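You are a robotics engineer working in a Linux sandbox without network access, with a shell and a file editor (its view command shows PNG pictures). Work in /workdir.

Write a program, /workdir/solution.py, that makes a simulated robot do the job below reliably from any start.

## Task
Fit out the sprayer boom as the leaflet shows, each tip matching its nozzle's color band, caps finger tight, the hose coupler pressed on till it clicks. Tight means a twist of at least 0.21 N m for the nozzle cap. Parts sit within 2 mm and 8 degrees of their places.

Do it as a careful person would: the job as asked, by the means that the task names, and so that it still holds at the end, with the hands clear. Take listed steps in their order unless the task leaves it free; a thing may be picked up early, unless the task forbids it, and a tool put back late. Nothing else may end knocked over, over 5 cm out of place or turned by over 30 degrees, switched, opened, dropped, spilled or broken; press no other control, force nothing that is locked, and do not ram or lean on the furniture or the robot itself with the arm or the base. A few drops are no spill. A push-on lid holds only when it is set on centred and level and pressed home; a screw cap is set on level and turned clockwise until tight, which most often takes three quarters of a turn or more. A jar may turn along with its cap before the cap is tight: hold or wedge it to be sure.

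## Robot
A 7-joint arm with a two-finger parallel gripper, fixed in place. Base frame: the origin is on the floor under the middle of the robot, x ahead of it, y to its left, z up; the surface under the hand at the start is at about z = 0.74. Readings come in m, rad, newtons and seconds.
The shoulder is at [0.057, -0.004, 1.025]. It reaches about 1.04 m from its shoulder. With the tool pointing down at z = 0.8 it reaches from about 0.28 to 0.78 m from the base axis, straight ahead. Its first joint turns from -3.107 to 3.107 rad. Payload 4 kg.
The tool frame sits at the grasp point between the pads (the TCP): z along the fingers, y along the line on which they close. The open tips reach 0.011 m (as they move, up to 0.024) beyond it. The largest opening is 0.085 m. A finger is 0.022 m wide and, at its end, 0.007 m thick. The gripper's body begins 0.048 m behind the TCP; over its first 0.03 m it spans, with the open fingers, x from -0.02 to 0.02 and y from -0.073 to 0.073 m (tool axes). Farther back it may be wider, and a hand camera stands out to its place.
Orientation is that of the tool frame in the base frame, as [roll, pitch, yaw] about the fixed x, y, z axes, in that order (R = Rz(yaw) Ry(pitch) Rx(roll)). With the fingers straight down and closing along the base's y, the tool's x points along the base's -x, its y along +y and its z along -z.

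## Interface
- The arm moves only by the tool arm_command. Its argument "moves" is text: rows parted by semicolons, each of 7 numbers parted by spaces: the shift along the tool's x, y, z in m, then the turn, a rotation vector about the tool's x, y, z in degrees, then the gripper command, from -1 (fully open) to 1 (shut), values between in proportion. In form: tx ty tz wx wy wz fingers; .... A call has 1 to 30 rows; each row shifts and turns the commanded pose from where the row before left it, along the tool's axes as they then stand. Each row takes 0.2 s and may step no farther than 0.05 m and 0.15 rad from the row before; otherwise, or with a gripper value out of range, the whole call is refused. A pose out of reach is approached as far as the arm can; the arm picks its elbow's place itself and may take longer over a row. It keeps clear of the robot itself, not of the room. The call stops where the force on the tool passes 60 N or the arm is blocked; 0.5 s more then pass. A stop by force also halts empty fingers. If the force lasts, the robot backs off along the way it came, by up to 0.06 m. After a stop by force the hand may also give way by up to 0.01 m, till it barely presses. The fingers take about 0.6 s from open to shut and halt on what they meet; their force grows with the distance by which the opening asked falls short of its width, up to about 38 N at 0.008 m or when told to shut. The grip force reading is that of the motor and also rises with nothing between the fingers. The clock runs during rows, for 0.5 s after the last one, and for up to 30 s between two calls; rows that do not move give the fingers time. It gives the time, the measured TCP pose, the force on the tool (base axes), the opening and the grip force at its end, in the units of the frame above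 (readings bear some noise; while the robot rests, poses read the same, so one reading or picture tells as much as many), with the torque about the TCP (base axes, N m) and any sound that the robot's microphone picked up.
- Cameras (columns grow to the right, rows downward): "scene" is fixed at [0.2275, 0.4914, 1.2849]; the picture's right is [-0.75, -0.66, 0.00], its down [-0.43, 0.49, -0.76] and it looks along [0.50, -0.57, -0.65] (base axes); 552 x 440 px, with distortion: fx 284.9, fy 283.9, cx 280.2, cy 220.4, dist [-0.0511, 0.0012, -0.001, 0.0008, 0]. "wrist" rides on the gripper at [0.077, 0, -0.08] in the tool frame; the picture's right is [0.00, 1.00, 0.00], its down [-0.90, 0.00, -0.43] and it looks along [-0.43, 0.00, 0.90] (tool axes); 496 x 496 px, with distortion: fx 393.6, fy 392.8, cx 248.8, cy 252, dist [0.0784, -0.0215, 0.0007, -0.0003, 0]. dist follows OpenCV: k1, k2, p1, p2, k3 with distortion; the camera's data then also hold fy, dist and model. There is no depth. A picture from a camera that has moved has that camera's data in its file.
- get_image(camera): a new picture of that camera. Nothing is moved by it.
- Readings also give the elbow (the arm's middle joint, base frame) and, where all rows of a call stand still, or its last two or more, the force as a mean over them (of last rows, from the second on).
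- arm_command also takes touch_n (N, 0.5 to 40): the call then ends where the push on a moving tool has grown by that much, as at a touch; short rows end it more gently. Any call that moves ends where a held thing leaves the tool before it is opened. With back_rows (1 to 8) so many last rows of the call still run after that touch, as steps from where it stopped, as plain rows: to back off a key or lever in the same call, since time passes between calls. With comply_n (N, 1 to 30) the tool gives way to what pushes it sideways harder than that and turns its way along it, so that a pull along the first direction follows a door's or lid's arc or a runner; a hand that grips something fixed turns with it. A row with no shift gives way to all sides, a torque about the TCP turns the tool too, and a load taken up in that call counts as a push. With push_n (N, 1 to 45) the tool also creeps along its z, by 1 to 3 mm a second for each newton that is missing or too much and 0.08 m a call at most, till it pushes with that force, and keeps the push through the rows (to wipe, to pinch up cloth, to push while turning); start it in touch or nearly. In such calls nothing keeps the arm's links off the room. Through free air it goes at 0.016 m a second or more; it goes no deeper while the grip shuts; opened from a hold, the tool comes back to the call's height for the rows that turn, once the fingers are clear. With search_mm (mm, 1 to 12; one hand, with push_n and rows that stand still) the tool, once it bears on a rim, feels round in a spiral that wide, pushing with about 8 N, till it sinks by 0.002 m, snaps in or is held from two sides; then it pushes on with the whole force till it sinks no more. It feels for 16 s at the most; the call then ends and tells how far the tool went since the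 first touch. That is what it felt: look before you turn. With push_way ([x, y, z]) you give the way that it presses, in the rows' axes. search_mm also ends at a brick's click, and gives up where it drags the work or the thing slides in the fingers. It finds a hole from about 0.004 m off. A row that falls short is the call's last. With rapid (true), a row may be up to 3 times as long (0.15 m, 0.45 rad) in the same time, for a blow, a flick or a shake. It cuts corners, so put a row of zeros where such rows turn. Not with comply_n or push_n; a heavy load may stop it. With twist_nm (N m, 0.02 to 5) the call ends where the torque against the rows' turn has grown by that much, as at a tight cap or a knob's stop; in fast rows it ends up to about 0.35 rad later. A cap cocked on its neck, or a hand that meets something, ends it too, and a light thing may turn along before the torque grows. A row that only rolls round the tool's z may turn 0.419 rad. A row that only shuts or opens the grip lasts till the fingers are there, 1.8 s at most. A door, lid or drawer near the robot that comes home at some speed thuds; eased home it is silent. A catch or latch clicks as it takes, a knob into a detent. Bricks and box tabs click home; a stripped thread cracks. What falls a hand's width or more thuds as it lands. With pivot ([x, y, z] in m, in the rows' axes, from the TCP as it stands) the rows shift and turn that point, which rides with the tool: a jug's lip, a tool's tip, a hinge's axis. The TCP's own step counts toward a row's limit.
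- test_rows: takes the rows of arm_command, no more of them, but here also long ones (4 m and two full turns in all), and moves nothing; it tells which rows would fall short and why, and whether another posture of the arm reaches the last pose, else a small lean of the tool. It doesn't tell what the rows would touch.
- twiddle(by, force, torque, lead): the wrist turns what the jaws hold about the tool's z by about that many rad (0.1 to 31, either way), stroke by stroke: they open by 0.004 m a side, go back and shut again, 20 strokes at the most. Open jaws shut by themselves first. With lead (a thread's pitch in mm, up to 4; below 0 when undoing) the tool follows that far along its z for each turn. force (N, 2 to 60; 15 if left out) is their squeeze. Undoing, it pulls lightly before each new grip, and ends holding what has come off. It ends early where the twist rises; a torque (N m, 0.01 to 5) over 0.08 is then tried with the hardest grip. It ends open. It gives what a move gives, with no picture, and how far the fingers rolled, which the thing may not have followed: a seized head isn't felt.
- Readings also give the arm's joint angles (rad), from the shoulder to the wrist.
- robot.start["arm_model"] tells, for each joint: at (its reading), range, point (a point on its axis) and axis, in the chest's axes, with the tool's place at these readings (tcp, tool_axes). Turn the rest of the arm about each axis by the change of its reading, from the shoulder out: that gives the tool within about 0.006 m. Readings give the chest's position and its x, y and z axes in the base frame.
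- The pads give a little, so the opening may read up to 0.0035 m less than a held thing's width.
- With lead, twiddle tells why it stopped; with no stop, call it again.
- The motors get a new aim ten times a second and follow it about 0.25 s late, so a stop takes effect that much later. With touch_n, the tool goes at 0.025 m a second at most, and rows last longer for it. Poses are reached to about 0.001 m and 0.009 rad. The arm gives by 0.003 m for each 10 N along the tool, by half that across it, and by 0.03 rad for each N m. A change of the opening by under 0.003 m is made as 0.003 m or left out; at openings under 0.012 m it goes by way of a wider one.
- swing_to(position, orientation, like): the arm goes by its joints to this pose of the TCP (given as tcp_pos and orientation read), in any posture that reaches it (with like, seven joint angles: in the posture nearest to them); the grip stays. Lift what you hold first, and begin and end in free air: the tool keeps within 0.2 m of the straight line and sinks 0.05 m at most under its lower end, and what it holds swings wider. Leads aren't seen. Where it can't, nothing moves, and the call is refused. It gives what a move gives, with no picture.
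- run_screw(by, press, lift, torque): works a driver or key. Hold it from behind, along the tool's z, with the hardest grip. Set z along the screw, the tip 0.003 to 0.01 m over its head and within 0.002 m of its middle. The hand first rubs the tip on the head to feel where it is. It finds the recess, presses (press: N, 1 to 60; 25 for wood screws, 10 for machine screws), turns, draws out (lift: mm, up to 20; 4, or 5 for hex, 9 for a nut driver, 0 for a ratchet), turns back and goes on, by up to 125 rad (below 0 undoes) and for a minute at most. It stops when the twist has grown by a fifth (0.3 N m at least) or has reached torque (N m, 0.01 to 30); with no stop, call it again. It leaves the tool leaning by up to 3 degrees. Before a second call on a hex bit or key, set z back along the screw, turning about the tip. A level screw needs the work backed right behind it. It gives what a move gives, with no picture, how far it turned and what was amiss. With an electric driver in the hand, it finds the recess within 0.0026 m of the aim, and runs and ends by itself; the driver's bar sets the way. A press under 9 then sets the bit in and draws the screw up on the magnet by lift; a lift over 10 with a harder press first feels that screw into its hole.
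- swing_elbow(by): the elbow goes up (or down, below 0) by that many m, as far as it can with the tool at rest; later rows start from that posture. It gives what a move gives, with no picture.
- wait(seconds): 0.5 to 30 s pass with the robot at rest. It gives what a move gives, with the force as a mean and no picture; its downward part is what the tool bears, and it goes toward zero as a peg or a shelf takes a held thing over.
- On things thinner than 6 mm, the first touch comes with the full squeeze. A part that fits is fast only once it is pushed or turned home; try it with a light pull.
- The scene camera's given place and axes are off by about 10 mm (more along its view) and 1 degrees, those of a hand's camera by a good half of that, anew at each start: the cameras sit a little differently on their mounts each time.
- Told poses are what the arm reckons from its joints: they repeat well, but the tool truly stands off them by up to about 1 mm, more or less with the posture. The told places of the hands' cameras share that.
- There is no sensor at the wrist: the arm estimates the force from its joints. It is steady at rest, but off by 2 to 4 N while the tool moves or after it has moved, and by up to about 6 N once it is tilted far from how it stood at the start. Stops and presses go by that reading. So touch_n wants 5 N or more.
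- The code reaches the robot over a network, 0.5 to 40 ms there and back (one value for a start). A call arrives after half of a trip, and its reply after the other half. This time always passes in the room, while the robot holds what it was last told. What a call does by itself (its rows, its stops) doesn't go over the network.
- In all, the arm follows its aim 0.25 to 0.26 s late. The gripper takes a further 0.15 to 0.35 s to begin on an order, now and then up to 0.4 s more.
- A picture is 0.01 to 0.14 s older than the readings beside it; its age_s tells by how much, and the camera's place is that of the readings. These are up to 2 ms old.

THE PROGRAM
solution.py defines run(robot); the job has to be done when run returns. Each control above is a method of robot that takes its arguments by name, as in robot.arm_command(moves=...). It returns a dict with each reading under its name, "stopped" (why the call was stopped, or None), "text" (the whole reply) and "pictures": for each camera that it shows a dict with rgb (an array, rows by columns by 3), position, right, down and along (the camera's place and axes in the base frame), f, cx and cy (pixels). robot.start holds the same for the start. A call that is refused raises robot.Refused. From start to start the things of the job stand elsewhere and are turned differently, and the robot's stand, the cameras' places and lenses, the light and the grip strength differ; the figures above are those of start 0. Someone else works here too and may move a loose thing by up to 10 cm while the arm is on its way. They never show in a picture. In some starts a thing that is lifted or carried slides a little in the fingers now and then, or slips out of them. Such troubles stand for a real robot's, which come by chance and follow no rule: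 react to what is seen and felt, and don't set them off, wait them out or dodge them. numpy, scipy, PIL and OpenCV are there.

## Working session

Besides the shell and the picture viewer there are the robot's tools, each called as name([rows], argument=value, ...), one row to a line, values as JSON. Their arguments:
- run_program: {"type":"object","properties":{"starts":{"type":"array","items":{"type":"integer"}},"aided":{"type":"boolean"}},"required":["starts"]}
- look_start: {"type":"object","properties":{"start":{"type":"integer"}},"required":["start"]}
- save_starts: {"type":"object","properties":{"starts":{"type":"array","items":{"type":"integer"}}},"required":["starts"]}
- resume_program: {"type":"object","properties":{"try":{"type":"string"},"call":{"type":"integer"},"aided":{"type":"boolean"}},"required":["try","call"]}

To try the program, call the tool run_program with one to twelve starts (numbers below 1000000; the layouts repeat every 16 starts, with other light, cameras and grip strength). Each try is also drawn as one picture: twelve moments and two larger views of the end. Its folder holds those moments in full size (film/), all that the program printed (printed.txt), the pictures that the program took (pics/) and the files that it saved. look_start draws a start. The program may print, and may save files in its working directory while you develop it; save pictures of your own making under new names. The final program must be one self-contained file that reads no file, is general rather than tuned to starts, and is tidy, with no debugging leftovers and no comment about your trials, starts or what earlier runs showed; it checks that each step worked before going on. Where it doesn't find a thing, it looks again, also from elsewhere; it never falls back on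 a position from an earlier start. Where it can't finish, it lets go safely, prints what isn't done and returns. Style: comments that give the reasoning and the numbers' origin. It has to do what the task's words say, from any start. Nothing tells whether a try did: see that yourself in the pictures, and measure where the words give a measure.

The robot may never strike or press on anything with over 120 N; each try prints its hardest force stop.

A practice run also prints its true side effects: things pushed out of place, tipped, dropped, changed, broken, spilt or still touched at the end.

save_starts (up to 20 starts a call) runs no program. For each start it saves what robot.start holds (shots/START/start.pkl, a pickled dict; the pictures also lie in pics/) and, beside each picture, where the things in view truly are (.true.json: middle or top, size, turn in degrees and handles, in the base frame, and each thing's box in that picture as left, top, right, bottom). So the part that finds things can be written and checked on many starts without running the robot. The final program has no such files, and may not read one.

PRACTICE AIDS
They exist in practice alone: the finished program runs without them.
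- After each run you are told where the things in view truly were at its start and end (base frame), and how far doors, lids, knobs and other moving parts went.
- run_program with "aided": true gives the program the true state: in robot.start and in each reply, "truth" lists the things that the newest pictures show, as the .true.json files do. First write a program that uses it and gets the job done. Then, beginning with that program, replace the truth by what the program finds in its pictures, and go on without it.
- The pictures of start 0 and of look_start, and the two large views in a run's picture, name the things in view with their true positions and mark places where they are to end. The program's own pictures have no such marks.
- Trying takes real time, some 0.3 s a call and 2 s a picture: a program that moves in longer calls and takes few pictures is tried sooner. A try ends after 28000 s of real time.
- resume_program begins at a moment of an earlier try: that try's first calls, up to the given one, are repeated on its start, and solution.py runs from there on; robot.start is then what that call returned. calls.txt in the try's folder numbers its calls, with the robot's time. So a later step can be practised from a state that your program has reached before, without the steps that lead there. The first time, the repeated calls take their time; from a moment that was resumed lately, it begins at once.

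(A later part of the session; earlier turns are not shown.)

```bash
cd /workdir && cat src/60_plan* src/65_scout*
```

```text
# ------------------------------------------------------------------- grips

# Cross sections (z, x from, x to, y from, y to) in mm: of a finger, from the
# middle of its pad's tip edge, and of the hand with its camera, from the TCP.
FINGER = [(0, -11, 11, 0, 8), (-8, -11, 11, 0, 13), (-36, -13, 13, 0, 27), (-38, -19.5, 19.5, 0, 28),
          (-50, -20, 20, 0, 34)]
HAND = [(-28, -22, 22, -58, 58), (-46, -24, 24, -77, 77), (-75, -26, 26, -78, 78), (-83, -68, 52, -72, 72),
        (-135, -68, 102, -55, 55), (-200, -58, 102, -58, 58), (-340, -60, 60, -60, 60)]
CAMERA = [(-60, 24, 128, -38, 38), (-140, 24, 128, -54, 54)]

# Where a part is gripped, in mm: its width, the height on it, and how far
# behind the fingertips that point lies. The pads do not fit into a nozzle, so
# small parts are held by the very tips; a washer squeezes out unless they span its edge.
HOLDS = {STRAINER: (17.3, 31, 3.8), WASHER: (17.5, 1.9, 2.5), CAP: (33.6, 10.5, 6.5), COUPLER: (31.4, 19, 9),
         **{tip: (12, 9.5, 3.8) for tip in TIPS.values()}}
# The body of a fallen tip lies too near the table, so that is taken by its collar.
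FALLEN_HOLDS = {**HOLDS, **{tip: (17.6, 1.15, 3) for tip in TIPS.values()}}
# Likewise a strainer that stands on its collar is taken by its body.
UPENDED_HOLDS = {**FALLEN_HOLDS, STRAINER: (10.4, 8, 4)}
LONG_PARTS = (STRAINER, COUPLER)      # the others are squat
HOVER = 50 * MM           # from this far above, a part or seat is in sight and out of the fingers' shadow
OFFSETS = np.array([0, 5, -5, 7.5, -7.5, 9.3, -9.3]) * MM       # of a part from the middle of the 22 mm wide pads
HEADING_STEP = 5 * DEG


def skin(sections, step):
    """Points about `step` mm apart on the first section and the sides."""
    sections = np.array(sections, float)
    points = []
    for a, b in zip(sections, sections[1:]):
        for z, x0, x1, y0, y1 in np.linspace(a, b, int((a[0] - b[0]) / (1.5 * step)) + 1, endpoint=False):
            xs, ys = (np.linspace(low, high, int((high - low) / step) + 2) for low, high in ((x0, x1), (y0, y1)))
            points += [(x, y, z) for x in xs for y in ys if z == sections[0, 0] or x in (x0, x1) or y in (y0, y1)]
    return np.array(points) * MM


@functools.lru_cache(maxsize=None)
def hand_points(opening):
    finger = skin(FINGER, 6) + [0, opening / 2, fingertip_reach(opening)]
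    return np.concatenate([finger, finger * [1, -1, 1], skin(CAMERA, 18), skin(HAND, 18)])


def cheapest(options):
    return min(filter(None, options), key=lambda option: option.cost, default=None)


class Grip:
    """A way to hold a part: with the part upright, the hand is pitched by
    `pitch`, and the gripped point lies `offset` from the pads' middle line."""

    def __init__(self, part, pitch, offset):
        holds = HOLDS if part.axis[2] > 0.7 else FALLEN_HOLDS if part.axis[2] > -0.7 else UPENDED_HOLDS
        self.width, height, depth = np.array(holds[part.shape]) * MM
        self.least_width = self.width
        self.point = np.array([offset, 0, fingertip_reach(self.width) - depth])
        axis = pitched(0, pitch).T @ UP
        self.part = Body(part.shape, self.point - height * axis, axis)      # in tool axes

    @property
    def pitch(self):
        return np.arctan2(-self.part.axis[0], -self.part.axis[2])

    def fits(self):
        """Whether the pads stay off any collar that is wider than the grip."""
        across = np.outer(np.linspace(-1, 1, 9), np.cross(self.part.axis, [0, 1, 0]))
        for radius, height in self.part.shape.section:
            if 2 * radius > self.width + MM:
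                chord = self.part.at(height) + across * np.sqrt(radius ** 2 - self.width ** 2 / 4)
                if np.any((abs(chord[:, 0]) < 12 * MM) & (chord[:, 2] < fingertip_reach(self.width) + 0.8 * MM)):
                    return False
        return True

    def pose(self, body, heading):
        """The tool's pose when the part is where `body` is."""
        axes = body.carried().axes @ pitched(heading, self.pitch)
        return body.p - axes @ self.part.p, axes

    def shut_on(self, part):
        """Notes where the part truly is in tool axes; shutting centres it between the pads."""
        self.part = Body(part.shape, part.p * [1, 0, 1], part.axis * [1, 0, 1])


class RoughGrip:
    """Holds a lying part askew or by its ends, where there is no room for a
    proper grip. It may turn between the pads, so it is only laid down elsewhere."""

    def __init__(self, part, pitch, offset, skew):
        length, radius = part.shape.height, part.shape.radius
        self.width = round(length * abs(np.sin(skew)) + 2 * radius * abs(np.cos(skew)), 4)
        self.least_width, self.pitch, self.skew = min(length, radius), pitch, skew
        self.point = np.array([offset, 0, fingertip_reach(self.least_width) - radius / 2])
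        axis = pitched(skew, pitch)[0]
        self.part = Body(part.shape, self.point - length / 2 * axis, axis)

    def pose(self, body, heading):
        axes = pitched(heading + self.skew, self.pitch)
        return body.middle - axes @ self.point, axes

    def shut_on(self, _part):
        """Laying the part down needs no more exact place."""


class Stance:
    """The hand at a part: where it takes it or lets it go, `lift` above its place."""

    def __init__(self, grip, body, heading, opening, lift, cost):
        self.grip, self.body, self.heading = grip, body, heading
        self.opening, self.lift, self.cost = opening, lift, cost

    def pose(self, above=0.0):
        p, axes = self.grip.pose(self.body, self.heading)
        return p + (self.lift + above) * UP, axes


Transfer = collections.namedtuple("Transfer", "cost take give")


class Planner:
    """Chooses grips that the arm can reach and that keep the hand off everything
    else. A cost of 1 weighs as much as leaning the hand by 15 degrees."""

    def __init__(self, arm, bench, mount):
        self.arm, self.bench, self.mount = arm, bench, mount
        self.failed = []      # poses from which a part could not be taken

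    def stances(self, grip, body, giving=False, seat=None, without=()):
        """For each heading, clockwise through the wrist's range, a stance or None.
        The hand stays as much higher as its pads need to clear the table or the
        `seat`; only when `giving` may that be more than a trifle."""
        arm, bench = self.arm, self.bench
        floor = bench.floor(body.middle, below=body.bottom + 3 * MM)
        blocks = bench.blocks([body, *without])
        blocks = blocks[blocks[:, 6] > floor + MM]
        own = apart(blocks[:, :3], seat.p) < 3 * MM if seat else np.zeros(len(blocks), bool)
        blocks, below = blocks[~own], blocks[own]
        if body.lying:
            headings = bearing(body.axis) + np.array([0, np.pi])        # the pads close level
        else:
            headings = arm.azimuth(body.p) + np.arange(36, -36, -1) * HEADING_STEP
        for heading in headings:
            p, axes = grip.pose(body, heading)
            ease = min(arm.ease(p, axes), arm.ease(p + HOVER * UP, axes))
            shut = p + hand_points(grip.least_width) @ axes.T
            lift = max(0, floor + 0.1 * MM - shut[:, 2].min())
            if ease < 0 or lift > (8 if giving else 1) * MM:
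                yield None
                continue
            lift = (below[:, 6] + 0.2 * MM - shut[:, 2:])[bench.beside(shut, below) < 0.5 * MM].max(initial=lift)
            eye = p + axes @ self.mount.place + HOVER * UP
            hidden = not giving and any(other.hides(eye, body.middle[None])[0] for other in bench.near(body.p, [body]))
            likeness = sum(ramp(np.linalg.norm(p - q) / 0.03 + np.linalg.norm(axes - turned), 1.5, 0)
                           for q, turned in self.failed)
            cost = (1.5 * (1 - ease) + 2 * hidden + 2 * likeness + lift / (3 * MM)
                    + 0.1 * abs(arm.roll(p, heading_and_lean(axes)[0])))
            options = []
            # A narrower opening is the last resort in a tight place.
            for spare, penalty in ((12 * MM, 0), (7 * MM, 0.6), (4 * MM, 1.5)):
                gap = bench.clearance(p + lift * UP + hand_points(grip.width + spare) @ axes.T, blocks)
                if gap > 0:
                    tight = 3 * ramp(gap, 10 * MM, 0) ** 2 + 2 * ramp(gap, 2 * MM, 0)
                    options.append(Stance(grip, body, heading, grip.width + spare, lift, cost + penalty + tight))
                if not -4 * MM < gap < 6 * MM:
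                    break
            yield cheapest(options)

    def grips(self, part, goal):
        """The grips that serve both attitudes, with their costs. The hand leans
        by 55 degrees at most: beyond that its body meets the table."""
        tilts = np.array([angle_between(UP, body.axis) for body in (part, goal)])
        for offset in OFFSETS:
            cost = (abs(offset) / (8 * MM)) ** 3
            for pitch, side in itertools.product(tilts.mean() + np.arange(-55, 56, 5) * DEG, (-1, 1)):
                grip, lean = Grip(part, side * pitch, offset), abs(pitch - tilts).max()
                if pitch > -side * DEG and lean < 56 * DEG and grip.fits():
                    yield cost + lean / (15 * DEG), grip
            if part.lying and abs(goal.axis[2]) < 0.3:
                for pitch, skew in itertools.product(np.arange(-40, 41, 10) * DEG, np.arange(0, 180, 15) * DEG):
                    grip = RoughGrip(part, pitch, offset, skew)
                    yield 2 + cost + abs(pitch) / (15 * DEG) + abs(np.sin(2 * skew)), grip

    def transfer(self, part, goals, seat=None, without=()):
        """The easiest Transfer of a part to one of some goals of the same slope, or None."""
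        best = None
        for cost, grip in sorted(self.grips(part, goals[0]), key=lambda entry: entry[0]) if goals else ():
            if best and cost > best.cost:
                break
            if part.lying and not any(self.stances(grip, part, without=without)):       # quick to rule out
                continue
            give = cheapest(stance for goal in goals
                            for stance in self.stances(grip, goal, True, seat, [part, *without]))
            if give and (not best or cost + give.cost < best.cost):
                take = cheapest(self.stances(grip, part, without=without))
                best = cheapest([best, take and Transfer(cost + take.cost + give.cost, take, give)])
        return best

    def free_spots(self):
        """Places on the table before the boom, the roomiest and easiest to reach first."""
        bench = self.bench
        spots = table_grid(bench.at(0, -0.14), (0.2, 0.06), 0.02, bench.table, bench.heading).reshape(-1, 3)
        room = np.minimum(bench.beside(spots, bench.blocks()).min(axis=1), 0.09)
        order = np.argsort(0.1 * abs(apart(spots, self.arm.shoulder) - 0.5) - room)
        chosen = []
        for spot in spots[order][room[order] > 0.035]:
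            if all(apart(spot, other) > 0.07 for other in chosen):
                chosen.append(spot)
        return chosen[:3]

    @staticmethod
    def rests(shape, spot, slope):
        """A part on a spot, with its axis climbing by `slope` degrees, pointing all ways."""
        for yaw in range(0, 1 if slope == 90 else 360, 30):
            rest = Body(shape, spot, direction(yaw * DEG, slope * DEG))
            rest.p += flat(spot - rest.middle) + (spot[2] - rest.bottom) * UP
            yield rest

    def put_away(self, grip):
        """A stance that stands the held part on a free spot, else lays it there, or None."""
        shape = grip.part.shape
        for slope, spot in itertools.product((90, LYING_SLOPE[shape]), self.free_spots()):
            stance = cheapest(stance for rest in self.rests(shape, spot, slope)
                              for stance in self.stances(grip, rest, giving=True))
            if stance:
                return stance
        return None

    def detour(self, part, goal, seat):
        """A Transfer to a free spot, or None. There the part is stood on its
        foot; else, if it is squat, let go at a slant from which it rights
        itself; else laid down, or nearly so, where it is handy to take anew."""
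        def onward(rest):
            if part.shape in LONG_PARTS:
                return self.transfer(rest, [goal], seat, [part])
            slants = self.rests(part.shape, at_height(rest.middle, rest.bottom), 65)
            return self.transfer(rest, list(slants), without=[part])

        for slope in [90] + [65] * (part.shape not in LONG_PARTS) + [LYING_SLOPE[part.shape], -20]:
            rests = [rest for spot in self.free_spots() for rest in self.rests(part.shape, spot, slope)]
            handy = sorted(filter(None, map(onward, rests if slope < 45 else ())), key=lambda option: option.cost)
            transfer = self.transfer(part, [option.take.body for option in handy[:6]]) or self.transfer(part, rests)
            if transfer:
                return transfer
        return None

    def direct(self, part, goal, seat):
        """A Transfer straight to a seat, or None."""
        if part.axis[2] < 0.99 and part.shape not in LONG_PARTS:
            return None       # a squat part's attitude shows too vaguely for that
        # Off a flat top a washer can only be taken plumb. Where the hand has to
        # lean to reach the nozzle, the washer leans with it and goes in edge first.
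        slopes = (90, 78, 66) if part.shape is WASHER else (90,)
        inward = self.arm.azimuth(goal.p) + np.pi
        goals = (Body(part.shape, goal.p, direction(inward, slope * DEG)) for slope in slopes)
        return next(filter(None, (self.transfer(part, [goal], seat) for goal in goals)), None)

    def stroke(self, cap, nozzle):
        """The run of stances for the best clockwise stroke on a cap."""
        runs = []
        for pitch in np.array([0, -10, 10, -20, 20, -28, 28, -35]) * DEG:
            stances = self.stances(Grip(cap, pitch, 0), cap, True, nozzle)
            groups = itertools.groupby(stances, lambda stance: bool(stance) and stance.cost < 2.2)
            runs += [list(run) for usable, run in groups if usable]
        if not runs:
            raise Trouble("there is no room to turn the cap")
        return max(runs, key=lambda run: len(run) / (1 + abs(run[0].grip.pitch) / (30 * DEG)))


# ----------------------------------------------------------------- looking

WOOD = np.array([0.72, 0.62, 0.485])      # the table's colour, by which the pictures are balanced


class Scout:
    """Moves the hand about the bench and finds things with its camera."""

    def __init__(self, robot):
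        self.robot, self.arm = robot, Arm(robot)
        self.mount = Mount.told(robot.start["pictures"]["wrist"], self.arm.p, self.arm.axes)
        self.bench = None
        self.grip = None      # set while a part is held
        # A second look comes from elsewhere, past any glare or thing in the way.
        self.veers = itertools.cycle(np.array([0, 30, -30]) * DEG)
        self.pitches = itertools.cycle(np.array([0, -12]) * DEG)

    def snap(self):
        reading = self.robot.get_image(camera="wrist")
        keep(self, reading)
        return View(reading["pictures"]["wrist"], self.mount, self.arm.p, self.arm.axes, self.arm.opening)

    def travel(self, p, axes):
        """Goes up, across at the lowest height that is clear, and down. Loose
        parts may stand anywhere, so all the table counts as a strainer high."""
        arm, bench = self.arm, self.bench
        blocks = np.vstack([bench.blocks(), block(bench.middle, bench.table + STRAINER.height, radius=2)])
        points = hand_points(max(arm.width, round(arm.opening, 3)))
        if self.grip:
            part = self.grip.part
            points = np.vstack([points, [part.at(height) + part.axes @ direction(angle) * radius
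                                         for radius, height in part.shape.section for angle in range(6)]])
        for height in np.arange(max(arm.aim_p[2], p[2]), 1.3, 0.015):
            corners = [(arm.aim_p, arm.aim_axes), (at_height(arm.aim_p, height), arm.aim_axes),
                       (at_height(p, height), axes), (p, axes)]
            legs = [[arm.within_reach(*pose) for pose in arm.line(a, b) + [b]] for a, b in zip(corners, corners[1:])]
            if all(bench.clearance(q + points @ turned.T, blocks) > 15 * MM for q, turned in legs[1]):
                if not arm.follow(sum(legs, [])):
                    raise Trouble(f"a move ended early ({arm.reading['stopped']})")
                if not arm.on_aim():
                    arm.aim_here()
                return
        raise Trouble("there is no clear way")

    def unwind(self):
        """A wrist that has passed through straight and bends the other way lacks
        the range that the plans count on, so it is swung back. Leaning the hand
        outward first straightens the wrist, which keeps the swing narrow."""
        arm = self.arm
        azimuth = arm.azimuth(arm.p)
        for lean in (25 * DEG, 50 * DEG):
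            if arm.reading["joint angles"][5] < -0.3:
                axes = pitched(azimuth, -lean)
                with contextlib.suppress(Trouble, self.robot.Refused):
                    self.travel(arm.perch(azimuth) + 0.2 * (axes[:, 2] + UP), axes)
                    arm.elbow_up(azimuth)

    def look(self, target, distance, heading, pitch):
        """A picture of a place, from the nearest pose to the wished one that is
        easy and clear; None if there is no such pose."""
        arm = self.arm
        blocks, points = self.bench.blocks(), hand_points(arm.width)
        outward = turn(2 * DEG * np.cross(direction(arm.azimuth(target)), UP))
        changes = itertools.product((0, 20, -20, 45, -45, 90, -90), (0, -10, 10, -20, 20), (0, 0.03, 0.07))
        for veer, nod, back in sorted(changes, key=lambda change: np.abs(change) @ [1 / 30, 1 / 10, 1 / 0.03]):
            axes = pitched(heading + veer * DEG, pitch + nod * DEG)
            sight = self.mount.place + (distance + back) * self.mount.axes[:, 2]
            for _ in range(20):
                if arm.stretch(target - axes @ sight, axes) > 0.95:
                    axes = outward @ axes
            p = target - axes @ sight
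            if arm.ease(p, axes) > 0.3 and self.bench.clearance(p + points @ axes.T, blocks) > 18 * MM:
                self.travel(p, axes)
                return self.snap()
        return None

    def tour(self, sights, distance, pitch, opening=70 * MM):
        """Pictures of several (target, heading) pairs."""
        self.arm.width = opening
        return list(filter(None, (self.look(target, distance, heading, pitch) for target, heading in sights)))

    def look_round(self, target, distance, pitch):
        azimuth = self.arm.azimuth(target) + next(self.veers)
        return self.tour([(target, azimuth + side * 110 * DEG) for side in (-1, 0, 1)], distance, pitch)

    def face_boom(self):
        """Finds the boom's plate in the scene picture and swings the arm toward it."""
        arm = self.arm
        arm.move(at_height(arm.p, 1.1))
        for aside in (0, 0.7, -0.7, 0):       # the arm itself may hide the plate
            picture = self.robot.get_image(camera="scene")["pictures"]["scene"]
            view = View(picture, Mount.told(picture))
            score, middle, heading = spot_plate([view], arm.shoulder, 0.95, 5 * MM, np.arange(0, 180, 3) * DEG)
            arm.elbow_up(arm.azimuth(middle) if score > GREEN_PLATE else aside)
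            if score > GREEN_PLATE:
                return middle, heading
        raise Trouble("the boom is not to be seen")

    def place_bench(self, views, span):
        """Corrects the plate's place by up to `span`, and finds the leaflet behind it."""
        headings = self.bench.heading + np.arange(-8, 8.1, 0.5) * DEG
        _, middle, heading = spot_plate(views, self.bench.middle, span, 2.5 * MM, headings)
        self.bench = Bench(middle, heading, self.arm.shoulder)
        self.bench.find_leaflet(views)

    def overview(self, veer):
        """Pictures along the boom and along the table before it."""
        for _ in range(2):
            bench, ahead = self.bench, bearing(self.bench.outward) + veer
            far = self.tour([(bench.at(along, 0.03), ahead) for along in np.linspace(-0.35, 0.35, 6)], 0.32, -25 * DEG)
            near = self.tour([(bench.at(along, -0.17), ahead - 2 * along) for along in np.linspace(0.36, -0.36, 7)],
                             0.3, 0)
            if not near:
                raise Trouble("the bench is out of reach")
            # Most of what the pictures show above the fingers is wood.
            self.mount.gains = WOOD / np.median([view.rgb[:300:4, ::4] for view in far + near], axis=(0, 1, 2))
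            # The scene camera sees a far plate at a flat angle, which makes 0.1 m of its 1 or 2 degrees.
            self.place_bench(far + near, 0.2)
            if apart(self.bench.middle, bench.middle) < 0.06:
                break
        return far, near

    def measure_boom(self, veer):
        """Looks over the bench, then closely at the boom, with the hand turned
        by `veer`. Returns the pictures if they showed the boom and the pads,
        by which the hand's camera is corrected."""
        self.bench = Bench(*self.face_boom(), self.arm.shoulder)
        far, near = self.overview(veer)
        ahead = bearing(self.bench.outward) + veer
        rounds = ((-110, (-0.9, 0, 0.9)), (0, (0.75, -0.75)), (110, (-0.9, 0, 0.9)))
        close = self.tour([(self.bench.at(along * NOZZLE_SPACING, 0, RIM_HEIGHT - 0.02), ahead + side * DEG)
                           for side, alongs in rounds for along in alongs], 0.2, 10 * DEG, opening=50 * MM)
        pad_views = near[::2] + close[::3]
        seek_pads(self.mount, pad_views)
        pads = fit([], pad_views, [0] * 6, reaches=(5, 3, 2, 1.5), mount=self.mount)
        note("pads", pads)
        self.place_bench(far + near, 0.03)
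        stash("plate", self)
        if pads < GOOD_FIT or not self.bench.find_boom(close):
            return []
        self.bench.find_leaflet(far + near)
        return far + near + close

    def survey(self):
        """Finds the boom, the leaflet, the rack and the parts."""
        told = self.mount
        for veer in (0, 20, -20):
            self.mount = Mount(told.place, told.axes)
            views = self.measure_boom(veer * DEG)
            if views:
                for shape, count in STOCK.items():
                    self.bench.find(shape, count, views, self.bench.grid(), [90, 0] if shape is COUPLER else [90])
                stash("survey", self)
                return
        raise Trouble("the nozzles are not to be seen")

    def search(self, shape, place):
        """Looks for one more part of a shape: round a place (a part is moved by
        up to 0.1 m), farther round it (a part may roll), then all over the bench."""
        bench = self.bench
        place = at_height(place, bench.table)
        azimuth, ahead = self.arm.azimuth(place), bearing(bench.outward)
        ring = [(place + 0.14 * direction(azimuth + k * 60 * DEG), azimuth) for k in range(6)]
        rows = [(bench.at(side * along, behind), ahead + side * 50 * DEG)
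                for side, behind in ((1, 0.05), (-1, -0.12), (1, -0.26)) for along in np.linspace(-0.45, 0.45, 7)]
        pitch = next(self.pitches)
        views = self.look_round(place, 0.27, pitch)
        for sights, span in (([], 0.16), (ring, 0.3), (rows, None)):
            views += self.tour(sights, 0.27, pitch)
            grid = table_grid(place, (span, span), 3 * MM, bench.table) if span else bench.grid()
            if self.spot(shape, views, grid, leaning=bool(sights)):
                # Close pictures tell a part from a look-alike, and show where it has come to rest.
                middle = bench.loose.pop().middle
                close = self.look_round(middle, 0.2, 0)
                if self.spot(shape, close, table_grid(middle, (0.05, 0.05), 3 * MM, bench.table), leaning=True):
                    stash("found", self, bench.loose[-1])
                    return
                views += close

    def spot(self, shape, views, grid, leaning):
        """Finds one more part as it rests on a flat top, or else `leaning` on something."""
        bench, count = self.bench, len(self.bench.parts(shape)) + 1
        return (bench.find(shape, count, views, grid, [90, -90, LYING_SLOPE[shape]])
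                or leaning and bench.find(shape, count, views, grid, range(-70, 71, 20), most_spots=3))
```

```bash
cd /workdir && cat src/35_solids* src/50_bench*
```

```text
# ------------------------------------------------------------------ shapes

class Shape:
    """A solid of revolution. Its section runs as (radius, height, paint of the
    next face) in mm from the foot outward, up and back in."""

    def __init__(self, name, section):
        self.name = name
        self.section = np.array([corner[:2] for corner in section], float) * MM
        self.paints = np.array([corner[2] for corner in section[:-1]] + [""])
        self.radius, self.height = self.section.max(axis=0)


def tip_shape(colour):
    return Shape(f"{colour} tip", [
        (0, 0, colour), (8.8, 0, colour), (8.8, 2.3, colour), (6, 2.3, colour), (6, 13, colour),
        (4.3, 16.2, colour), (2.15, 16.2, "steel"), (0, 16.2)])


def nozzle_shape(colour):
    return Shape(f"{colour} nozzle", [
        (0, -37.1, colour), (12.65, -37.1, colour), (12.65, -23.45, colour), (12.1, -23.45, "black"),
        (12.1, 0, "black"), (10.3, 0, "black"), (9.5, -1, "black"), (9.5, -8, "black"), (7, -8, "black"),
        (7, -36, "black"), (0, -36)])


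# All sections were measured in close pictures taken from many sides.
COLOURS = ("red", "yellow", "blue")
TIPS = {colour: tip_shape(colour) for colour in COLOURS}
# Between the fingers, lit only from the wood, blue looks black.
SHADED = {TIPS["blue"]: tip_shape("black")}
NOZZLES = {colour: nozzle_shape(colour) for colour in COLOURS}
STRAINER = Shape("strainer", [
    (0, 0, "steel"), (4.3, 0, "steel"), (5.2, 1.5, "steel"), (5.2, 30, "white"), (8.65, 30, "white"),
    (8.65, 32, "white"), (3.4, 32, "black"), (0, 32)])
WASHER = Shape("washer", [
    (3.8, 0, "orange"), (8.6, 0, "orange"), (8.6, 3.8, "orange"), (3.8, 3.8, "orange"), (3.8, 0)])
CAP = Shape("cap", [(0, 0, "black"), (16.8, 0, "black"), (16.8, 16, "black"), (0, 16)])
# Its holes are black on black and show too faintly to place it by, but they tell which way up it is.
HOLLOW_CAP = Shape("cap", [
    (13, 0, "white"), (16.8, 0, "white"), (16.8, 16, "white"), (6.4, 16, "steel"), (6.4, 13, "steel"),
    (13, 13, "steel"), (13, 0)])
COUPLER = Shape("coupler", [
    (0, 20, "green"), (8.5, 20, "green"), (8.5, 2, "green"), (10.5, 0, "green"), (15.7, 0, "green"),
    (15.7, 27, "green"), (10.6, 32.8, "green"), (5.7, 32.8, "brass"), (5.7, 49.8, "brass"), (0, 49.8)])
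INLET = Shape("inlet", [
    (0, -8.5, "black"), (7.9, -8.5, "black"), (7.9, -6.5, "brass"), (7.9, -3.6, "brass"), (6.2, 0, "brass"),
    (4.4, 0, "black"), (0, 0)])


class Body:
    """A shape at a place: p is the section's origin, the last of axes its axis."""

    def __init__(self, shape, p, axis=UP):
        self.shape, self.p = shape, np.array(p, float)
        self.axes = turn(angle_between(UP, axis) * direction(bearing(axis) + np.pi / 2))

    @property
    def axis(self):
        return self.axes[:, 2]

    def at(self, height):
        return self.p + height * self.axis

    @property
    def middle(self):
        return self.at(self.shape.height / 2)

    @property
    def lying(self):
        return abs(self.axis[2]) < np.cos(10 * DEG)

    @property
    def bottom(self):
        return self.p[2] + (self.shape.section @ [-np.hypot(*self.axis[:2]), self.axis[2]]).min()

    def carried(self, p=np.zeros(3), axes=np.eye(3)):
        """A copy, taken from the axes of a tool at this pose to the base frame."""
        return Body(self.shape, p + axes @ self.p, axes @ self.axis)

    def squash(self, way, share):
        """Makes the body narrower along a unit vector."""
        self.axes = self.axes - (1 - share) * np.outer(way, way @ self.axes)

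    def local(self, vectors):
        return vectors @ np.linalg.inv(self.axes).T

    def hit(self, eye, points):
        """Where lines of sight first meet the body, as a share of the way to
        the points (infinite for a miss), and the paint there."""
        origin, rays = self.local(eye - self.p), self.local(points - eye) + 1e-9
        (r, z), (dr, dz) = self.shape.section[:-1].T, np.diff(self.shape.section, axis=0).T
        # A share s along a face's section is met at t0 + s * dt; the radii
        # of ray and face agree at the roots of a quadratic in s.
        t0, dt = (z - origin[2]) / rays[:, 2:], dz / rays[:, 2:]
        x, y = origin[0] + t0 * rays[:, :1], origin[1] + t0 * rays[:, 1:2]
        dx, dy = dt * rays[:, :1], dt * rays[:, 1:2]
        a, b, c = dx * dx + dy * dy - dr * dr, x * dx + y * dy - r * dr, x * x + y * y - r * r
        with np.errstate(invalid="ignore", divide="ignore"):
            s = (np.multiply.outer([-1, 1], np.sqrt(b * b - a * c)) - b) / a
        t = np.where((s >= 0) & (s <= 1), t0 + s * dt, np.inf).min(axis=0)
        first = t.min(axis=1)
        return first, self.shape.paints[np.where(np.isfinite(first), t.argmin(axis=1), -1)]

    def hides(self, eye, points):
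        return (1 - self.hit(eye, points)[0]) * np.linalg.norm(points - eye, axis=1) > 0.7 * MM

    def outline(self, eye, others=()):
        """The visible borders of its paints in body axes: points, tangents and
        the paint that ends there."""
        origin = self.local(eye - self.p)
        section = self.shape.section
        points, tangents = [], []
        for r, z in np.unique(section[section[:, 0] > 0], axis=0):
            angles = np.linspace(0, 2 * np.pi, int(r / MM * 4), endpoint=False)
            ring = np.c_[np.cos(angles), np.sin(angles), 0 * angles]
            points.append(r * ring + z * UP)
            tangents.append(np.cross(UP, ring))
        for (r, z), (dr, dz) in zip(section, np.diff(section, axis=0)):
            # Sight grazes a cone where it is tangent to the cone's circle at the eye's height.
            cosine = (r + (origin[2] - z) * dr / dz) / np.hypot(*origin[:2]) if dz > 0 else 1
            for side in (-1, 1) if abs(cosine) < 1 else ():
                out = direction(bearing(origin) + side * np.arccos(cosine))
                count = int(dz / (1.5 * MM)) + 1
                s = (np.arange(count)[:, None] + 0.5) / count
                points.append((r + s * dr) * out + (z + s * dz) * UP)
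                tangents.append(np.tile(unit(dr * out + dz * UP), (count, 1)))
        points, tangents = np.concatenate(points), np.concatenate(tangents)
        world = self.p + points @ self.axes.T
        aside = 0.15 * MM * unit(np.cross(tangents @ self.axes.T, world - eye))
        inner, outer = (self.hit(eye, world + side * aside)[1] for side in (-1, 1))
        seen = inner != outer
        for body in (self, *others):
            seen &= ~body.hides(eye, world)
        # Between two paints the more telling one is watched.
        rank = {"": 0, "steel": 1, "white": 2, "black": 3}
        flip = np.array([rank.get(a, 4) < rank.get(b, 4) for a, b in zip(inner, outer)])
        tangents[flip] *= -1
        return points[seen], tangents[seen], np.where(flip, outer, inner)[seen]


# ------------------------------------------------------------------- bench

# The boom and the rack as measured in pictures; heights are above the table.
NOZZLE_SPACING = 0.19
RIM_HEIGHT, INLET_HEIGHT = 88 * MM, 74.7 * MM
PLATE_HALF, RACK_HALF = (0.24, 0.035), (0.125, 0.024)
PLATE_HEIGHT, RACK_HEIGHT, PEG_HEIGHT = 8 * MM, 18 * MM, 27 * MM
PEGS = np.array([-0.10, -0.06, -0.02])      # along the rack; its three holes mirror them
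PIPE = Shape("pipe", [(0, -232, "steel"), (11, -232, "steel"), (11, 232, "steel"), (0, 232)])
BLOCK = Shape("block", [(0, 15, "black"), (18, 15, "black"), (18, 48, "black"), (0, 48)])
# The leaflet's stand: half its width, its height and how far it leans back.
LEAFLET_HALF, LEAFLET_HEIGHT, LEAFLET_LEAN = 0.21, 0.265, 0.135

# Patches of paint by which a shape is sighted: paint, radius and height in mm.
MARKS = {STRAINER: [("white", 8, 31), ("grey", 7, 16)], WASHER: [("orange", 9, 2)], CAP: [("black", 16, 8)],
         COUPLER: [("green", 15, 16), ("brass", 6, 41)], **{TIPS[colour]: [(colour, 8, 6)] for colour in COLOURS}}
# A lying part rests on its widest and its farthest edge, so its axis climbs by these degrees.
LYING_SLOPE = {STRAINER: 7, CAP: 0, COUPLER: 0, WASHER: 0, **{tip: -15 for tip in TIPS.values()}}
STOCK = {**{tip: 1 for tip in TIPS.values()}, WASHER: 3, CAP: 3, COUPLER: 1, STRAINER: 3}
GREEN_PLATE = 0.3         # the plate scores about 0.5, since the pipe hides the rest of it
GOOD_FIT, SURE_FIT = 0.55, 0.75       # a real part fits with about 0.9, a look-alike seldom with 0.5


def sightings(paint, radius, views, masks, grid):
    """Where the views agree on a round patch of a paint, best first. `grid` is
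    a level grid that is tried at several heights."""
    step = apart(grid[0, 0], grid[0, 1])
    spans = apart(table_grid(np.zeros(3), [int(2 * radius / step) * step] * 2, step, 0), np.zeros(3))
    disc, ring = spans < radius, (spans > 1.3 * radius) & (spans < 2 * radius)
    heights, scores = np.array([6, 15, 24, 32, 40]) * MM, []
    for height in heights:
        total, count = np.zeros(grid.shape[:2], np.float32), np.full(grid.shape[:2], 0.5, np.float32)
        for view, mask in zip(views, masks):
            pixels = view.project(grid + height * UP)
            seen = view.shows(pixels, mask)
            total[seen] += np.minimum(view.sample(pixels[seen], view.likeness(paint)), 1)
            count += seen
        scores.append(cv2.filter2D(total / count, -1, disc / disc.sum() - ring / ring.sum()))
    score, level = np.max(scores, axis=0), np.argmax(scores, axis=0)
    peaks = (score == ndimage.maximum_filter(score, len(disc) // 2 + 2)) & (score > 0.1)
    spots = grid[peaks] + np.outer(heights[level[peaks]], UP)
    return spots[np.argsort(-score[peaks])]


def block(centre, top, half=(0, 0), heading=0.0, radius=0.0):
    """An obstacle: a rectangle widened by a radius, solid from its top down."""
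    return [*centre[:2], heading, *half, radius, top]


class Bench:
    """What is known of the things on the table."""

    def __init__(self, middle, heading, shoulder):
        across = direction(heading + np.pi / 2)
        self.middle, self.outward = at_height(middle, TABLE_Z), across * np.sign(across @ (middle - shoulder))
        self.nozzles, self.inlet, self.leaflet, self.rack = {}, None, None, None
        self.hiders = []      # parts of the boom that may stand before a loose part
        self.loose = []
        self.fitted = []
        self.masks = weakref.WeakKeyDictionary()

    @property
    def table(self):
        return self.middle[2]

    @property
    def heading(self):
        return bearing(self.outward) + np.pi / 2

    def at(self, along, behind=0.0, height=0.0):
        return self.middle + along * direction(self.heading) + behind * self.outward + height * UP

    def grid(self):
        return table_grid(self.at(0, -0.08), (0.54, 0.3), 3 * MM, self.table, self.heading)

    def find_boom(self, views):
        """Finds the three nozzles near their likely places, tells their bands'
        colours, and finds the inlet, which stands midway between two of them."""
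        tries = {}
        for place, colour in itertools.product((-1, 0, 1), COLOURS):
            body = Body(NOZZLES[colour], self.at(place * NOZZLE_SPACING, 0, RIM_HEIGHT))
            near = [view for view in views if view.in_frame(view.project(body.p))]
            score = seek(body, near, 12 * MM, 1.5 * MM, heights=np.arange(-6, 7, 3) * MM)
            tries[place, colour] = score * painted(body, near), body
        order = max(itertools.permutations(COLOURS),
                    key=lambda order: sum(tries[key][0] for key in zip((-1, 0, 1), order)))
        note("boom", np.array([score for score, _ in tries.values()]))
        self.nozzles = {colour: tries[place, colour][1] for place, colour in zip((-1, 0, 1), order)}
        first, middle, last = (nozzle.p for nozzle in self.nozzles.values())
        self.inlet = max((Body(INLET, (middle + end) / 2 + (INLET_HEIGHT - RIM_HEIGHT) * UP) for end in (first, last)),
                         key=lambda body: painted(body, views))
        return self.settle_boom(views)

    def settle_boom(self, views):
        """Fits nozzles, inlet and the hand's camera together."""
        seats = [*self.nozzles.values(), self.inlet]
        quality = fit(seats, views, [3, 3, 3, 0, 0, 0], mount=views[0].mount)
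        ends = sorted((nozzle.p for nozzle in self.nozzles.values()), key=lambda p: p @ direction(self.heading))
        self.middle = np.mean(ends, axis=0) - RIM_HEIGHT * UP
        self.outward = unit(np.cross(ends[2] - ends[0], UP))
        self.model_boom()
        off = max(np.linalg.norm(p - self.at(k * NOZZLE_SPACING, 0, RIM_HEIGHT)) for k, p in zip((-1, 0, 1), ends))
        return quality > GOOD_FIT and off < 3 * MM

    def model_boom(self):
        seats = [*self.nozzles.values(), self.inlet]
        self.hiders = [*seats, Body(PIPE, self.at(0, 0, 30.5 * MM), direction(self.heading)),
                       *(Body(BLOCK, at_height(seat.p, self.table)) for seat in seats),
                       *(Body(BLOCK, self.at(along)) for along in (-0.142, 0.142))]

    def find_leaflet(self, views):
        """Looks for the foot of its page: a line with white above it and none before or beside it."""
        side = np.linspace(-LEAFLET_HALF + 0.01, LEAFLET_HALF - 0.01, 21)
        page = [(u, rise * LEAFLET_LEAN, rise * LEAFLET_HEIGHT) for u in side for rise in (0.03, 0.15)]
        around = ([(u, -gap, 0) for u in side for gap in (0.008, 0.03)]
                  + [(u * (LEAFLET_HALF + 0.015), rise * LEAFLET_LEAN, rise * LEAFLET_HEIGHT)
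                     for u in (-1, 1) for rise in (0.03, 0.07, 0.11, 0.15)])
        signs = np.repeat([1, -1], [len(page), len(around)])
        feet = table_grid(self.at(0, 0.14), (0.25, 0.1), 8 * MM, self.table, self.heading)[:, ::2].reshape(-1, 3)
        best = 0.5
        for heading in self.heading + np.pi + np.arange(-30, 31, 2) * DEG:
            points = feet[:, None] + np.array(page + around) @ turn(UP * heading).T
            votes, count = np.zeros(points.shape[:2]), np.full(points.shape[:2], 0.1)
            for view in views:
                pixels = view.project(points)
                seen = view.shows(pixels)
                votes += seen * np.sign(view.sample(pixels, view.likeness("white")) - 0.4)
                count += seen
            score = (votes / count * signs).mean(axis=1)
            if score.max() > best:
                best, self.leaflet = score.max(), (feet[score.argmax()], heading)
        note("leaflet", best)

    def by_leaflet(self, p):
        """Whether p is at the page, whose edges and drawings look a little like parts."""
        if not self.leaflet:
            return False
        foot, heading = self.leaflet
        along, behind, _ = (p - foot) @ turn(UP * heading)
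        return abs(along) < LEAFLET_HALF + 20 * MM and behind > -20 * MM

    def find_rack(self, views):
        """Places the rack by a washer on its peg and the three dark holes."""
        pegged = [part.p for part in self.loose if self.on_peg(part)]
        best = 0.0
        for heading, peg in itertools.product(np.arange(0, 360, 1.5) * DEG, PEGS if pegged else ()):
            way, across = direction(heading), direction(heading + np.pi / 2)
            centre = at_height(pegged[0] - peg * way, self.table + RACK_HEIGHT)
            if all(apart(centre + np.outer(PEGS, way), p).min() < 3 * MM for p in pegged):
                points = centre - np.outer(PEGS, way) + np.outer([0, -11 * MM, 11 * MM], across)[:, None]
                depth, count = np.zeros(3), np.full(3, 0.1)
                for view in views:
                    dark, seen = view.sample(view.project(points), view.likeness("black")), view.sees(points[0])
                    depth, count = depth + seen * (dark[0] - dark[1:].max(axis=0)), count + seen
                if np.median(depth / count) > best:
                    best, self.rack = np.median(depth / count), (centre, heading)

    def mask(self, view):
        """Where a view shows fingers, boom or leaflet, whose paints are also those of parts."""
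        if view not in self.masks:
            ends = view.far_points.reshape(-1, 3)
            blocked = np.any([body.hides(view.eye, ends) for body in self.hiders], axis=0)
            if self.leaflet:
                foot, heading = self.leaflet
                page = [LEAFLET_HALF * direction(heading),
                        LEAFLET_LEAN * direction(heading + np.pi / 2) + LEAFLET_HEIGHT * UP]
                u, v, w = np.linalg.solve(np.stack([*page, foot - view.eye], axis=1), (ends - view.eye).T)
                blocked |= (abs(u) < w) & (v > 0) & (v < w)
            self.masks[view] = view.finger_mask + blocked.reshape(view.finger_mask.shape)
        return self.masks[view]

    def floor(self, p, below=np.inf):
        """Height of the top at p: table, plate or rack."""
        blocks = np.array(self.floors())
        return max([self.table, *blocks[(self.beside(p[None], blocks)[0] < 0) & (blocks[:, 6] < below), 6]])

    def supports(self, shape, p):
        """The heights on which a part at about p may rest; the rack is light and may have shifted."""
        floors = {self.floor(p + 7 * MM * direction(k * np.pi / 2)) for k in range(4)}
        return floors | ({self.table + PEG_HEIGHT} if shape is WASHER else set())

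    def on_peg(self, part):
        return part.shape is WASHER and part.p[2] > self.table + RACK_HEIGHT + 4 * MM

    def floors(self):
        plate = [block(self.middle, self.table + PLATE_HEIGHT, PLATE_HALF, self.heading)]
        return plate + ([block(self.rack[0], self.table + RACK_HEIGHT, RACK_HALF, self.rack[1])] if self.rack else [])

    def blocks(self, without=()):
        """All obstacles; the sizes are those measured in pictures."""
        blocks = self.floors() + [block(self.middle, self.table + top * MM, (0.232, half * MM), self.heading)
                                  for half, top in ((11, 36), (9.5, 38.5), (7.5, 41.5))]        # the round pipe
        for side in (-1, 1):
            blocks += [block(self.at(side * 0.142), self.table + 51 * MM, (0.015, 0.021), self.heading),    # clamp
                       block(self.at(side * 0.224), self.table + 43 * MM, (0.009, 0.013), self.heading),    # end plug
                       block(self.at(side * 0.228), self.table + 12 * MM, (0.004, 0.029), self.heading)]    # bolts
        for seat in [*self.nozzles.values(), self.inlet] if self.inlet else []:
            blocks += [block(seat.p, self.table + 47 * MM, (0.015, 0.0175), self.heading),     # saddle
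                       block(seat.p, seat.p[2], radius=seat.shape.radius)]
        if not self.inlet:
            blocks.append(block(self.middle, self.table + RIM_HEIGHT, (0.25, 0.05), self.heading))
        if self.rack:
            pegs = self.rack[0] + np.outer(PEGS, direction(self.rack[1]))
            blocks += [block(peg, self.table + 32 * MM, radius=6 * MM) for peg in pegs
                       if all(apart(peg, part.p) > 5 * MM for part in without)]
        # Till the leaflet is found it may stand anywhere behind the plate.
        foot, heading = self.leaflet or (self.at(0, PLATE_HALF[1]), self.heading + np.pi)
        half = LEAFLET_HALF + (0.02 if self.leaflet else 0.3)
        for rise in np.arange(8) / 8:
            centre = foot + (rise * LEAFLET_LEAN + 0.095) * direction(heading + np.pi / 2)
            blocks.append(block(centre, self.table + (rise + 1 / 8) * LEAFLET_HEIGHT, (half, 0.1), heading))
        for part in self.loose + self.fitted:
            if part not in without:
                radius, half, upright = part.shape.radius, part.shape.height / 2, abs(part.axis[2]) > 0.8
                blocks.append(block(part.middle, part.middle[2] + half, radius=radius) if upright else
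                              block(part.middle, part.middle[2] + radius, (half, radius), bearing(part.axis)))
        return np.array(blocks)

    @staticmethod
    def beside(points, blocks):
        """How far each point lies outside each block, seen from above."""
        x, y, heading, length, width, radius, _ = blocks.T
        dx, dy = points[:, :1] - x, points[:, 1:2] - y
        along = abs(dx * np.cos(heading) + dy * np.sin(heading)) - length
        across = abs(dy * np.cos(heading) - dx * np.sin(heading)) - width
        return np.where((along > 0) & (across > 0), np.hypot(along, across), np.maximum(along, across)) - radius

    def clearance(self, points, blocks):
        """The least gap between points and blocks, counted up to 30 mm."""
        least = 30 * MM
        for first in range(0, len(points), 200):
            some = points[first:first + 200]
            centre = some.mean(axis=0)
            near = blocks[(self.beside(centre[None], blocks)[0] < apart(some, centre).max() + least)
                          & (blocks[:, 6] > some[:, 2].min() - least)]
            least = np.maximum(self.beside(some, near), some[:, 2:] - near[:, 6]).min(initial=least)
        return least

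    def near(self, p, without=()):
        """The bodies that may hide something at p."""
        return [body for body in self.hiders + self.loose + self.fitted if body not in without
                and (abs((p - body.p) @ self.outward) if body.shape is PIPE else apart(body.p, p)) < 0.08]

    def identify(self, shape, height, spot, views, axes):
        """The best of several attitudes for a part whose point at `height` was
        sighted at `spot`, with the quality of its fit."""
        others = self.near(spot)
        views = [view for view in views if view.sees(spot[None])[0]
                 and not any(body.hides(view.eye, spot[None])[0] for body in others)]
        views = sorted(views, key=lambda view: np.linalg.norm(view.eye - spot))[:4]
        if len(views) < 2:
            return 0.0, None
        tries = []
        for axis, floor in itertools.product(axes, self.supports(shape, spot)):
            body = Body(shape, spot - height * axis, axis)
            body.p[2] += floor - body.bottom
            tries.append((seek(body, views[:3], 7.5 * MM, 1.5 * MM), body))
        tries.sort(key=lambda entry: -entry[0])
        best = (0.0, None)
        for score, body in tries[:3]:
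            if score > max(0.3, 0.85 * tries[0][0]):
                spread = [3, 3, 2] + [8 * body.lying] * 3
                quality = fit([body], views, spread, others=others, reaches=(3, 2, 1.5)) * painted(body, views, others)
                best = max(best, (quality, body), key=lambda entry: entry[0])
        quality, body = best
        if body and shape is CAP and len(axes) > 1:
            # The open end shows more faintly than the top, by about 0.1.
            ways = [Body(HOLLOW_CAP, body.p, body.axis), Body(HOLLOW_CAP, body.at(CAP.height), -body.axis)]
            way = max(ways, key=lambda way: seek(way, views, 0) - 0.05 * way.axis[2])
            body = Body(CAP, way.p, way.axis)
        return quality, body

    def find(self, shape, count, views, grid, slopes, most_spots=12):
        """Adds parts of a shape on the grid to the loose ones, and returns whether
        `count` are known then. Their axes may climb by any of `slopes` degrees."""
        axes = [direction(yaw, slope) for slope in np.array(slopes) * DEG if slope >= 0 or shape is not WASHER
                for yaw in np.linspace(0, 2 * np.pi, int(23 * np.cos(slope)) + 1, endpoint=False)]
        masks = [self.mask(view) for view in views]

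        def wanted(p):
            return (len(self.parts(shape)) < count
                    and all(apart(part.middle, p) > part.shape.radius + 3 * MM for part in self.loose))

        doubtful = []
        for paint, radius, height in MARKS[shape]:
            spots = filter(wanted, sightings(paint, radius * MM, views, masks, grid))
            for spot in itertools.islice(spots, most_spots):
                quality, body = self.identify(shape, height * MM, spot, views, axes)
                note("find", shape.name, spot, quality, body and body.axis)
                if quality > SURE_FIT:
                    self.loose.append(self.rested(body))
                elif quality > GOOD_FIT and not self.by_leaflet(body.middle):
                    doubtful.append((quality, body))
        for _, body in sorted(doubtful, key=lambda entry: -entry[0]):
            if wanted(body.middle):
                self.loose.append(self.rested(body))
        if shape is WASHER and not self.rack:
            self.find_rack(views)
        return len(self.parts(shape)) >= count

    def rested(self, body):
        """The body without the small errors of its fit: at the slope and the
        height at which such a part rests, where it is near them."""
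        axis = -body.axis if body.shape is WASHER and body.axis[2] < 0 else body.axis      # both faces are alike
        slope = np.pi / 2 - angle_between(UP, axis)
        for usual in np.array([90, -90, LYING_SLOPE[body.shape]]) * DEG:
            slope = usual if abs(slope - usual) < 11 * DEG else slope
        axis = direction(bearing(axis), slope)
        rested = Body(body.shape, body.middle - axis * body.shape.height / 2, axis)
        gap = min((floor - rested.bottom for floor in self.supports(body.shape, body.middle)), key=abs)
        rested.p[2] += gap if abs(gap) < 3 * MM else 0
        return rested

    def parts(self, shape):
        return [part for part in self.loose if part.shape is shape]

    def fitted_on(self, seat):
        return [part for part in self.fitted if apart(part.p, seat.p) < 0.01]
```

```bash
cd /workdir && cat exp_w14.py; cat build.sh final.sh nz2.sh sub.py dbg.py
```

```text
RNG = np.random.default_rng()
_fetch = Fitter.fetch
def fetch(F, step):
    B = F.bench
    if step.shape is WASHER and SOFT and B.parts(WASHER) and WASHER not in F.lost and all(map(B.on_peg, B.parts(WASHER))):
        t = cheapest(F.planner.transfer(part, [Body(WASHER, B.inlet.p)], B.inlet) for part in B.parts(WASHER))
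        F.take(t.take); F.travel(*t.give.pose(HOVER)); F.arm.settle(*t.give.pose(0.3 * MM), t.give.grip.point)
        _let_go(F, t.give.opening); B.loose.append(t.give.body)
    return _fetch(F, step)
Fitter.fetch = fetch
_let_go = Fitter.let_go
def let_go(F, opening):
    g, arm = F.grip, F.arm
    if not (g and F.held.middle[2] > F.bench.table + 0.07 and min(apart(n.p, F.held.p) for n in F.bench.nozzles.values()) < 0.01): return _let_go(F, opening)
    if g.part.shape is STRAINER:
        if OFF: arm.settle(arm.p + OFF * MM * direction(RNG.uniform(0, 7)) + 0.3 * MM * UP, arm.aim_axes, g.point, 0.25 * MM)
        return _let_go(F, opening)
    seat = min(F.bench.nozzles.values(), key=lambda n: apart(n.p, F.held.p)); c = np.round(seat.p, 2) * [1, 1, 0] + [0, 0, .8]
    def look():
        F.snap(); T = [t for t in KEPT[-1]["truth"] or [] if apart(np.array(t["centre"]), c) < 0.03]
        return [next((t for t in T if n in t["name"]), None) for n in ("washer", "strainer")]
    pos = lambda t: t and str(((t["centre"] - c) / MM).round().astype(int).tolist()).replace(" ", "") + f"t{t['tilt']}"
    a = look(); stash("release", F, seat, F.held, np.zeros(3), "soft"); o = arm.opening
    arm.set_opening(o + GAP * MM); m = look(); o2 = arm.opening
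    _let_go(F, opening)
    b = look()
    d = [int((y["yaw"] - x["yaw"] + 180) % 360 - 180) if x and y else None for x, y in zip(a, b)]
    note("NOZ", f"p{g.pitch / DEG:.0f} o{o / MM:.1f}>{o2 / MM:.1f} s{pos(a[1]) and pos(a[1])[:-5]}]", pos(a[0]), m[0] and round((m[0]["centre"][2] - .8) / MM), pos(b[0]), str(d).replace(" ", ""))
Fitter.let_go = let_go
Fitter.undone = lambda F: [s for s in F.steps if s.part not in F.bench.fitted and s.shape in (STRAINER, WASHER) and s.tries < 3]
Fitter.check_seated = lambda F, step: None
Fitter.stand_back = lambda F: F.travel(at_height(F.arm.shoulder + 0.4 * direction(1.5), 1.1), hand_axes(1.5))
SOFT, OFF, GAP = 1, 0.7, 0.3
cd /workdir; cat src/[0-9]*.py dbg.py > main.py; cat main.py $1 > solution.py
cd /workdir; cat src/[0-9]*.py | grep -vE '^\s*(note|keep|stash)\(' > solution.py
python -m py_compile solution.py && grep -nE '(^|[^_])\b(note|keep|stash)\(' solution.py; wc -l solution.py; awk 'length>120' solution.py | wc -l
for d in runs/$1*; do echo "${d##*start}: $(grep -E "^NOZ|^TROUBLE|^PRINT Giv" $d/log.txt | sed -E 's/^NOZ //; s/^TROUBLE (the )?/!/; s/a move ended early.*left the tool.*/left/' | cut -c1-80 | tr '\n' '|')"; done
def sub(f,a,b,n=1):
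    f='/workdir/src/'+[x for x in __import__('os').listdir('/workdir/src') if x.startswith(f)][0]
    s=open(f).read();assert s.count(a)>=1,(f,a);open(f,'w').write(s.replace(a,b) if n==0 else s.replace(a,b,n))
def between(f,a,b,new):
    f='/workdir/src/'+[x for x in __import__('os').listdir('/workdir/src') if x.startswith(f)][0]
    s=open(f).read();i=s.index(a);j=s.index(b,i) if b else len(s);open(f,'w').write(s[:i]+new+s[j:])


import os, pickle, time
np.set_printoptions(suppress=True, precision=4, linewidth=220)
NOTES, KEPT, STASH, T0 = [], [], [], time.time()
LIVE = not os.path.exists('src')
def note(*a):
    s = " ".join(f"{x:.3f}" if isinstance(x, (float, np.floating)) else str(x) for x in a)
    NOTES.append(s)
    if LIVE:
        with open('log.txt', 'a') as f: print(s, file=f)
def plain(b): return b and (b.shape.name, b.p.copy(), b.axis.copy())
def state(F):
    B = F.bench
    return dict(mount=(F.mount.place, F.mount.axes, F.mount.gains), held=F.grip and plain(F.grip.part), wall=time.time() - T0, cpu=time.process_time(), t=F.arm.reading['t'],
                bench=B and dict(middle=B.middle, outward=B.outward, nozzles={k: plain(v) for k, v in B.nozzles.items()}, inlet=plain(B.inlet), leaflet=B.leaflet, rack=B.rack,
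                                 loose=[plain(b) for b in B.loose], fitted=[plain(b) for b in B.fitted]))
def dump():
    if LIVE: pickle.dump((KEPT, STASH), open('kept.pkl', 'wb'))
def keep(F, r):
    import inspect
    KEPT.append(dict(cam={k: v for k, v in r['pictures']['wrist'].items() if k != 'rgb'}, p=F.arm.p, axes=F.arm.axes, opening=F.arm.opening, truth=r.get('truth'), keys=list(r),
                     q=F.arm.reading['joint angles'], who=[f.function for f in inspect.stack(0)[2:6]], **state(F)))
    dump()
def stash(tag, F, *more):
    STASH.append(dict(tag=tag, n=len(KEPT), more=[plain(m) if isinstance(m, Body) else m for m in more], **state(F))); dump()
def print(*a, file=None):
    import builtins
    if file or not LIVE: builtins.print(*a, file=file)
    else: note("PRINT", *a)
```

```bash
cd /workdir && cmp fallback_067.py solution.py && echo same && diff -r src src_old5 && echo srcsame; ls runs | tail -5
```

```text
same
srcsame
072_start701
073_start730
073_start731
073_start739
073_start740
```

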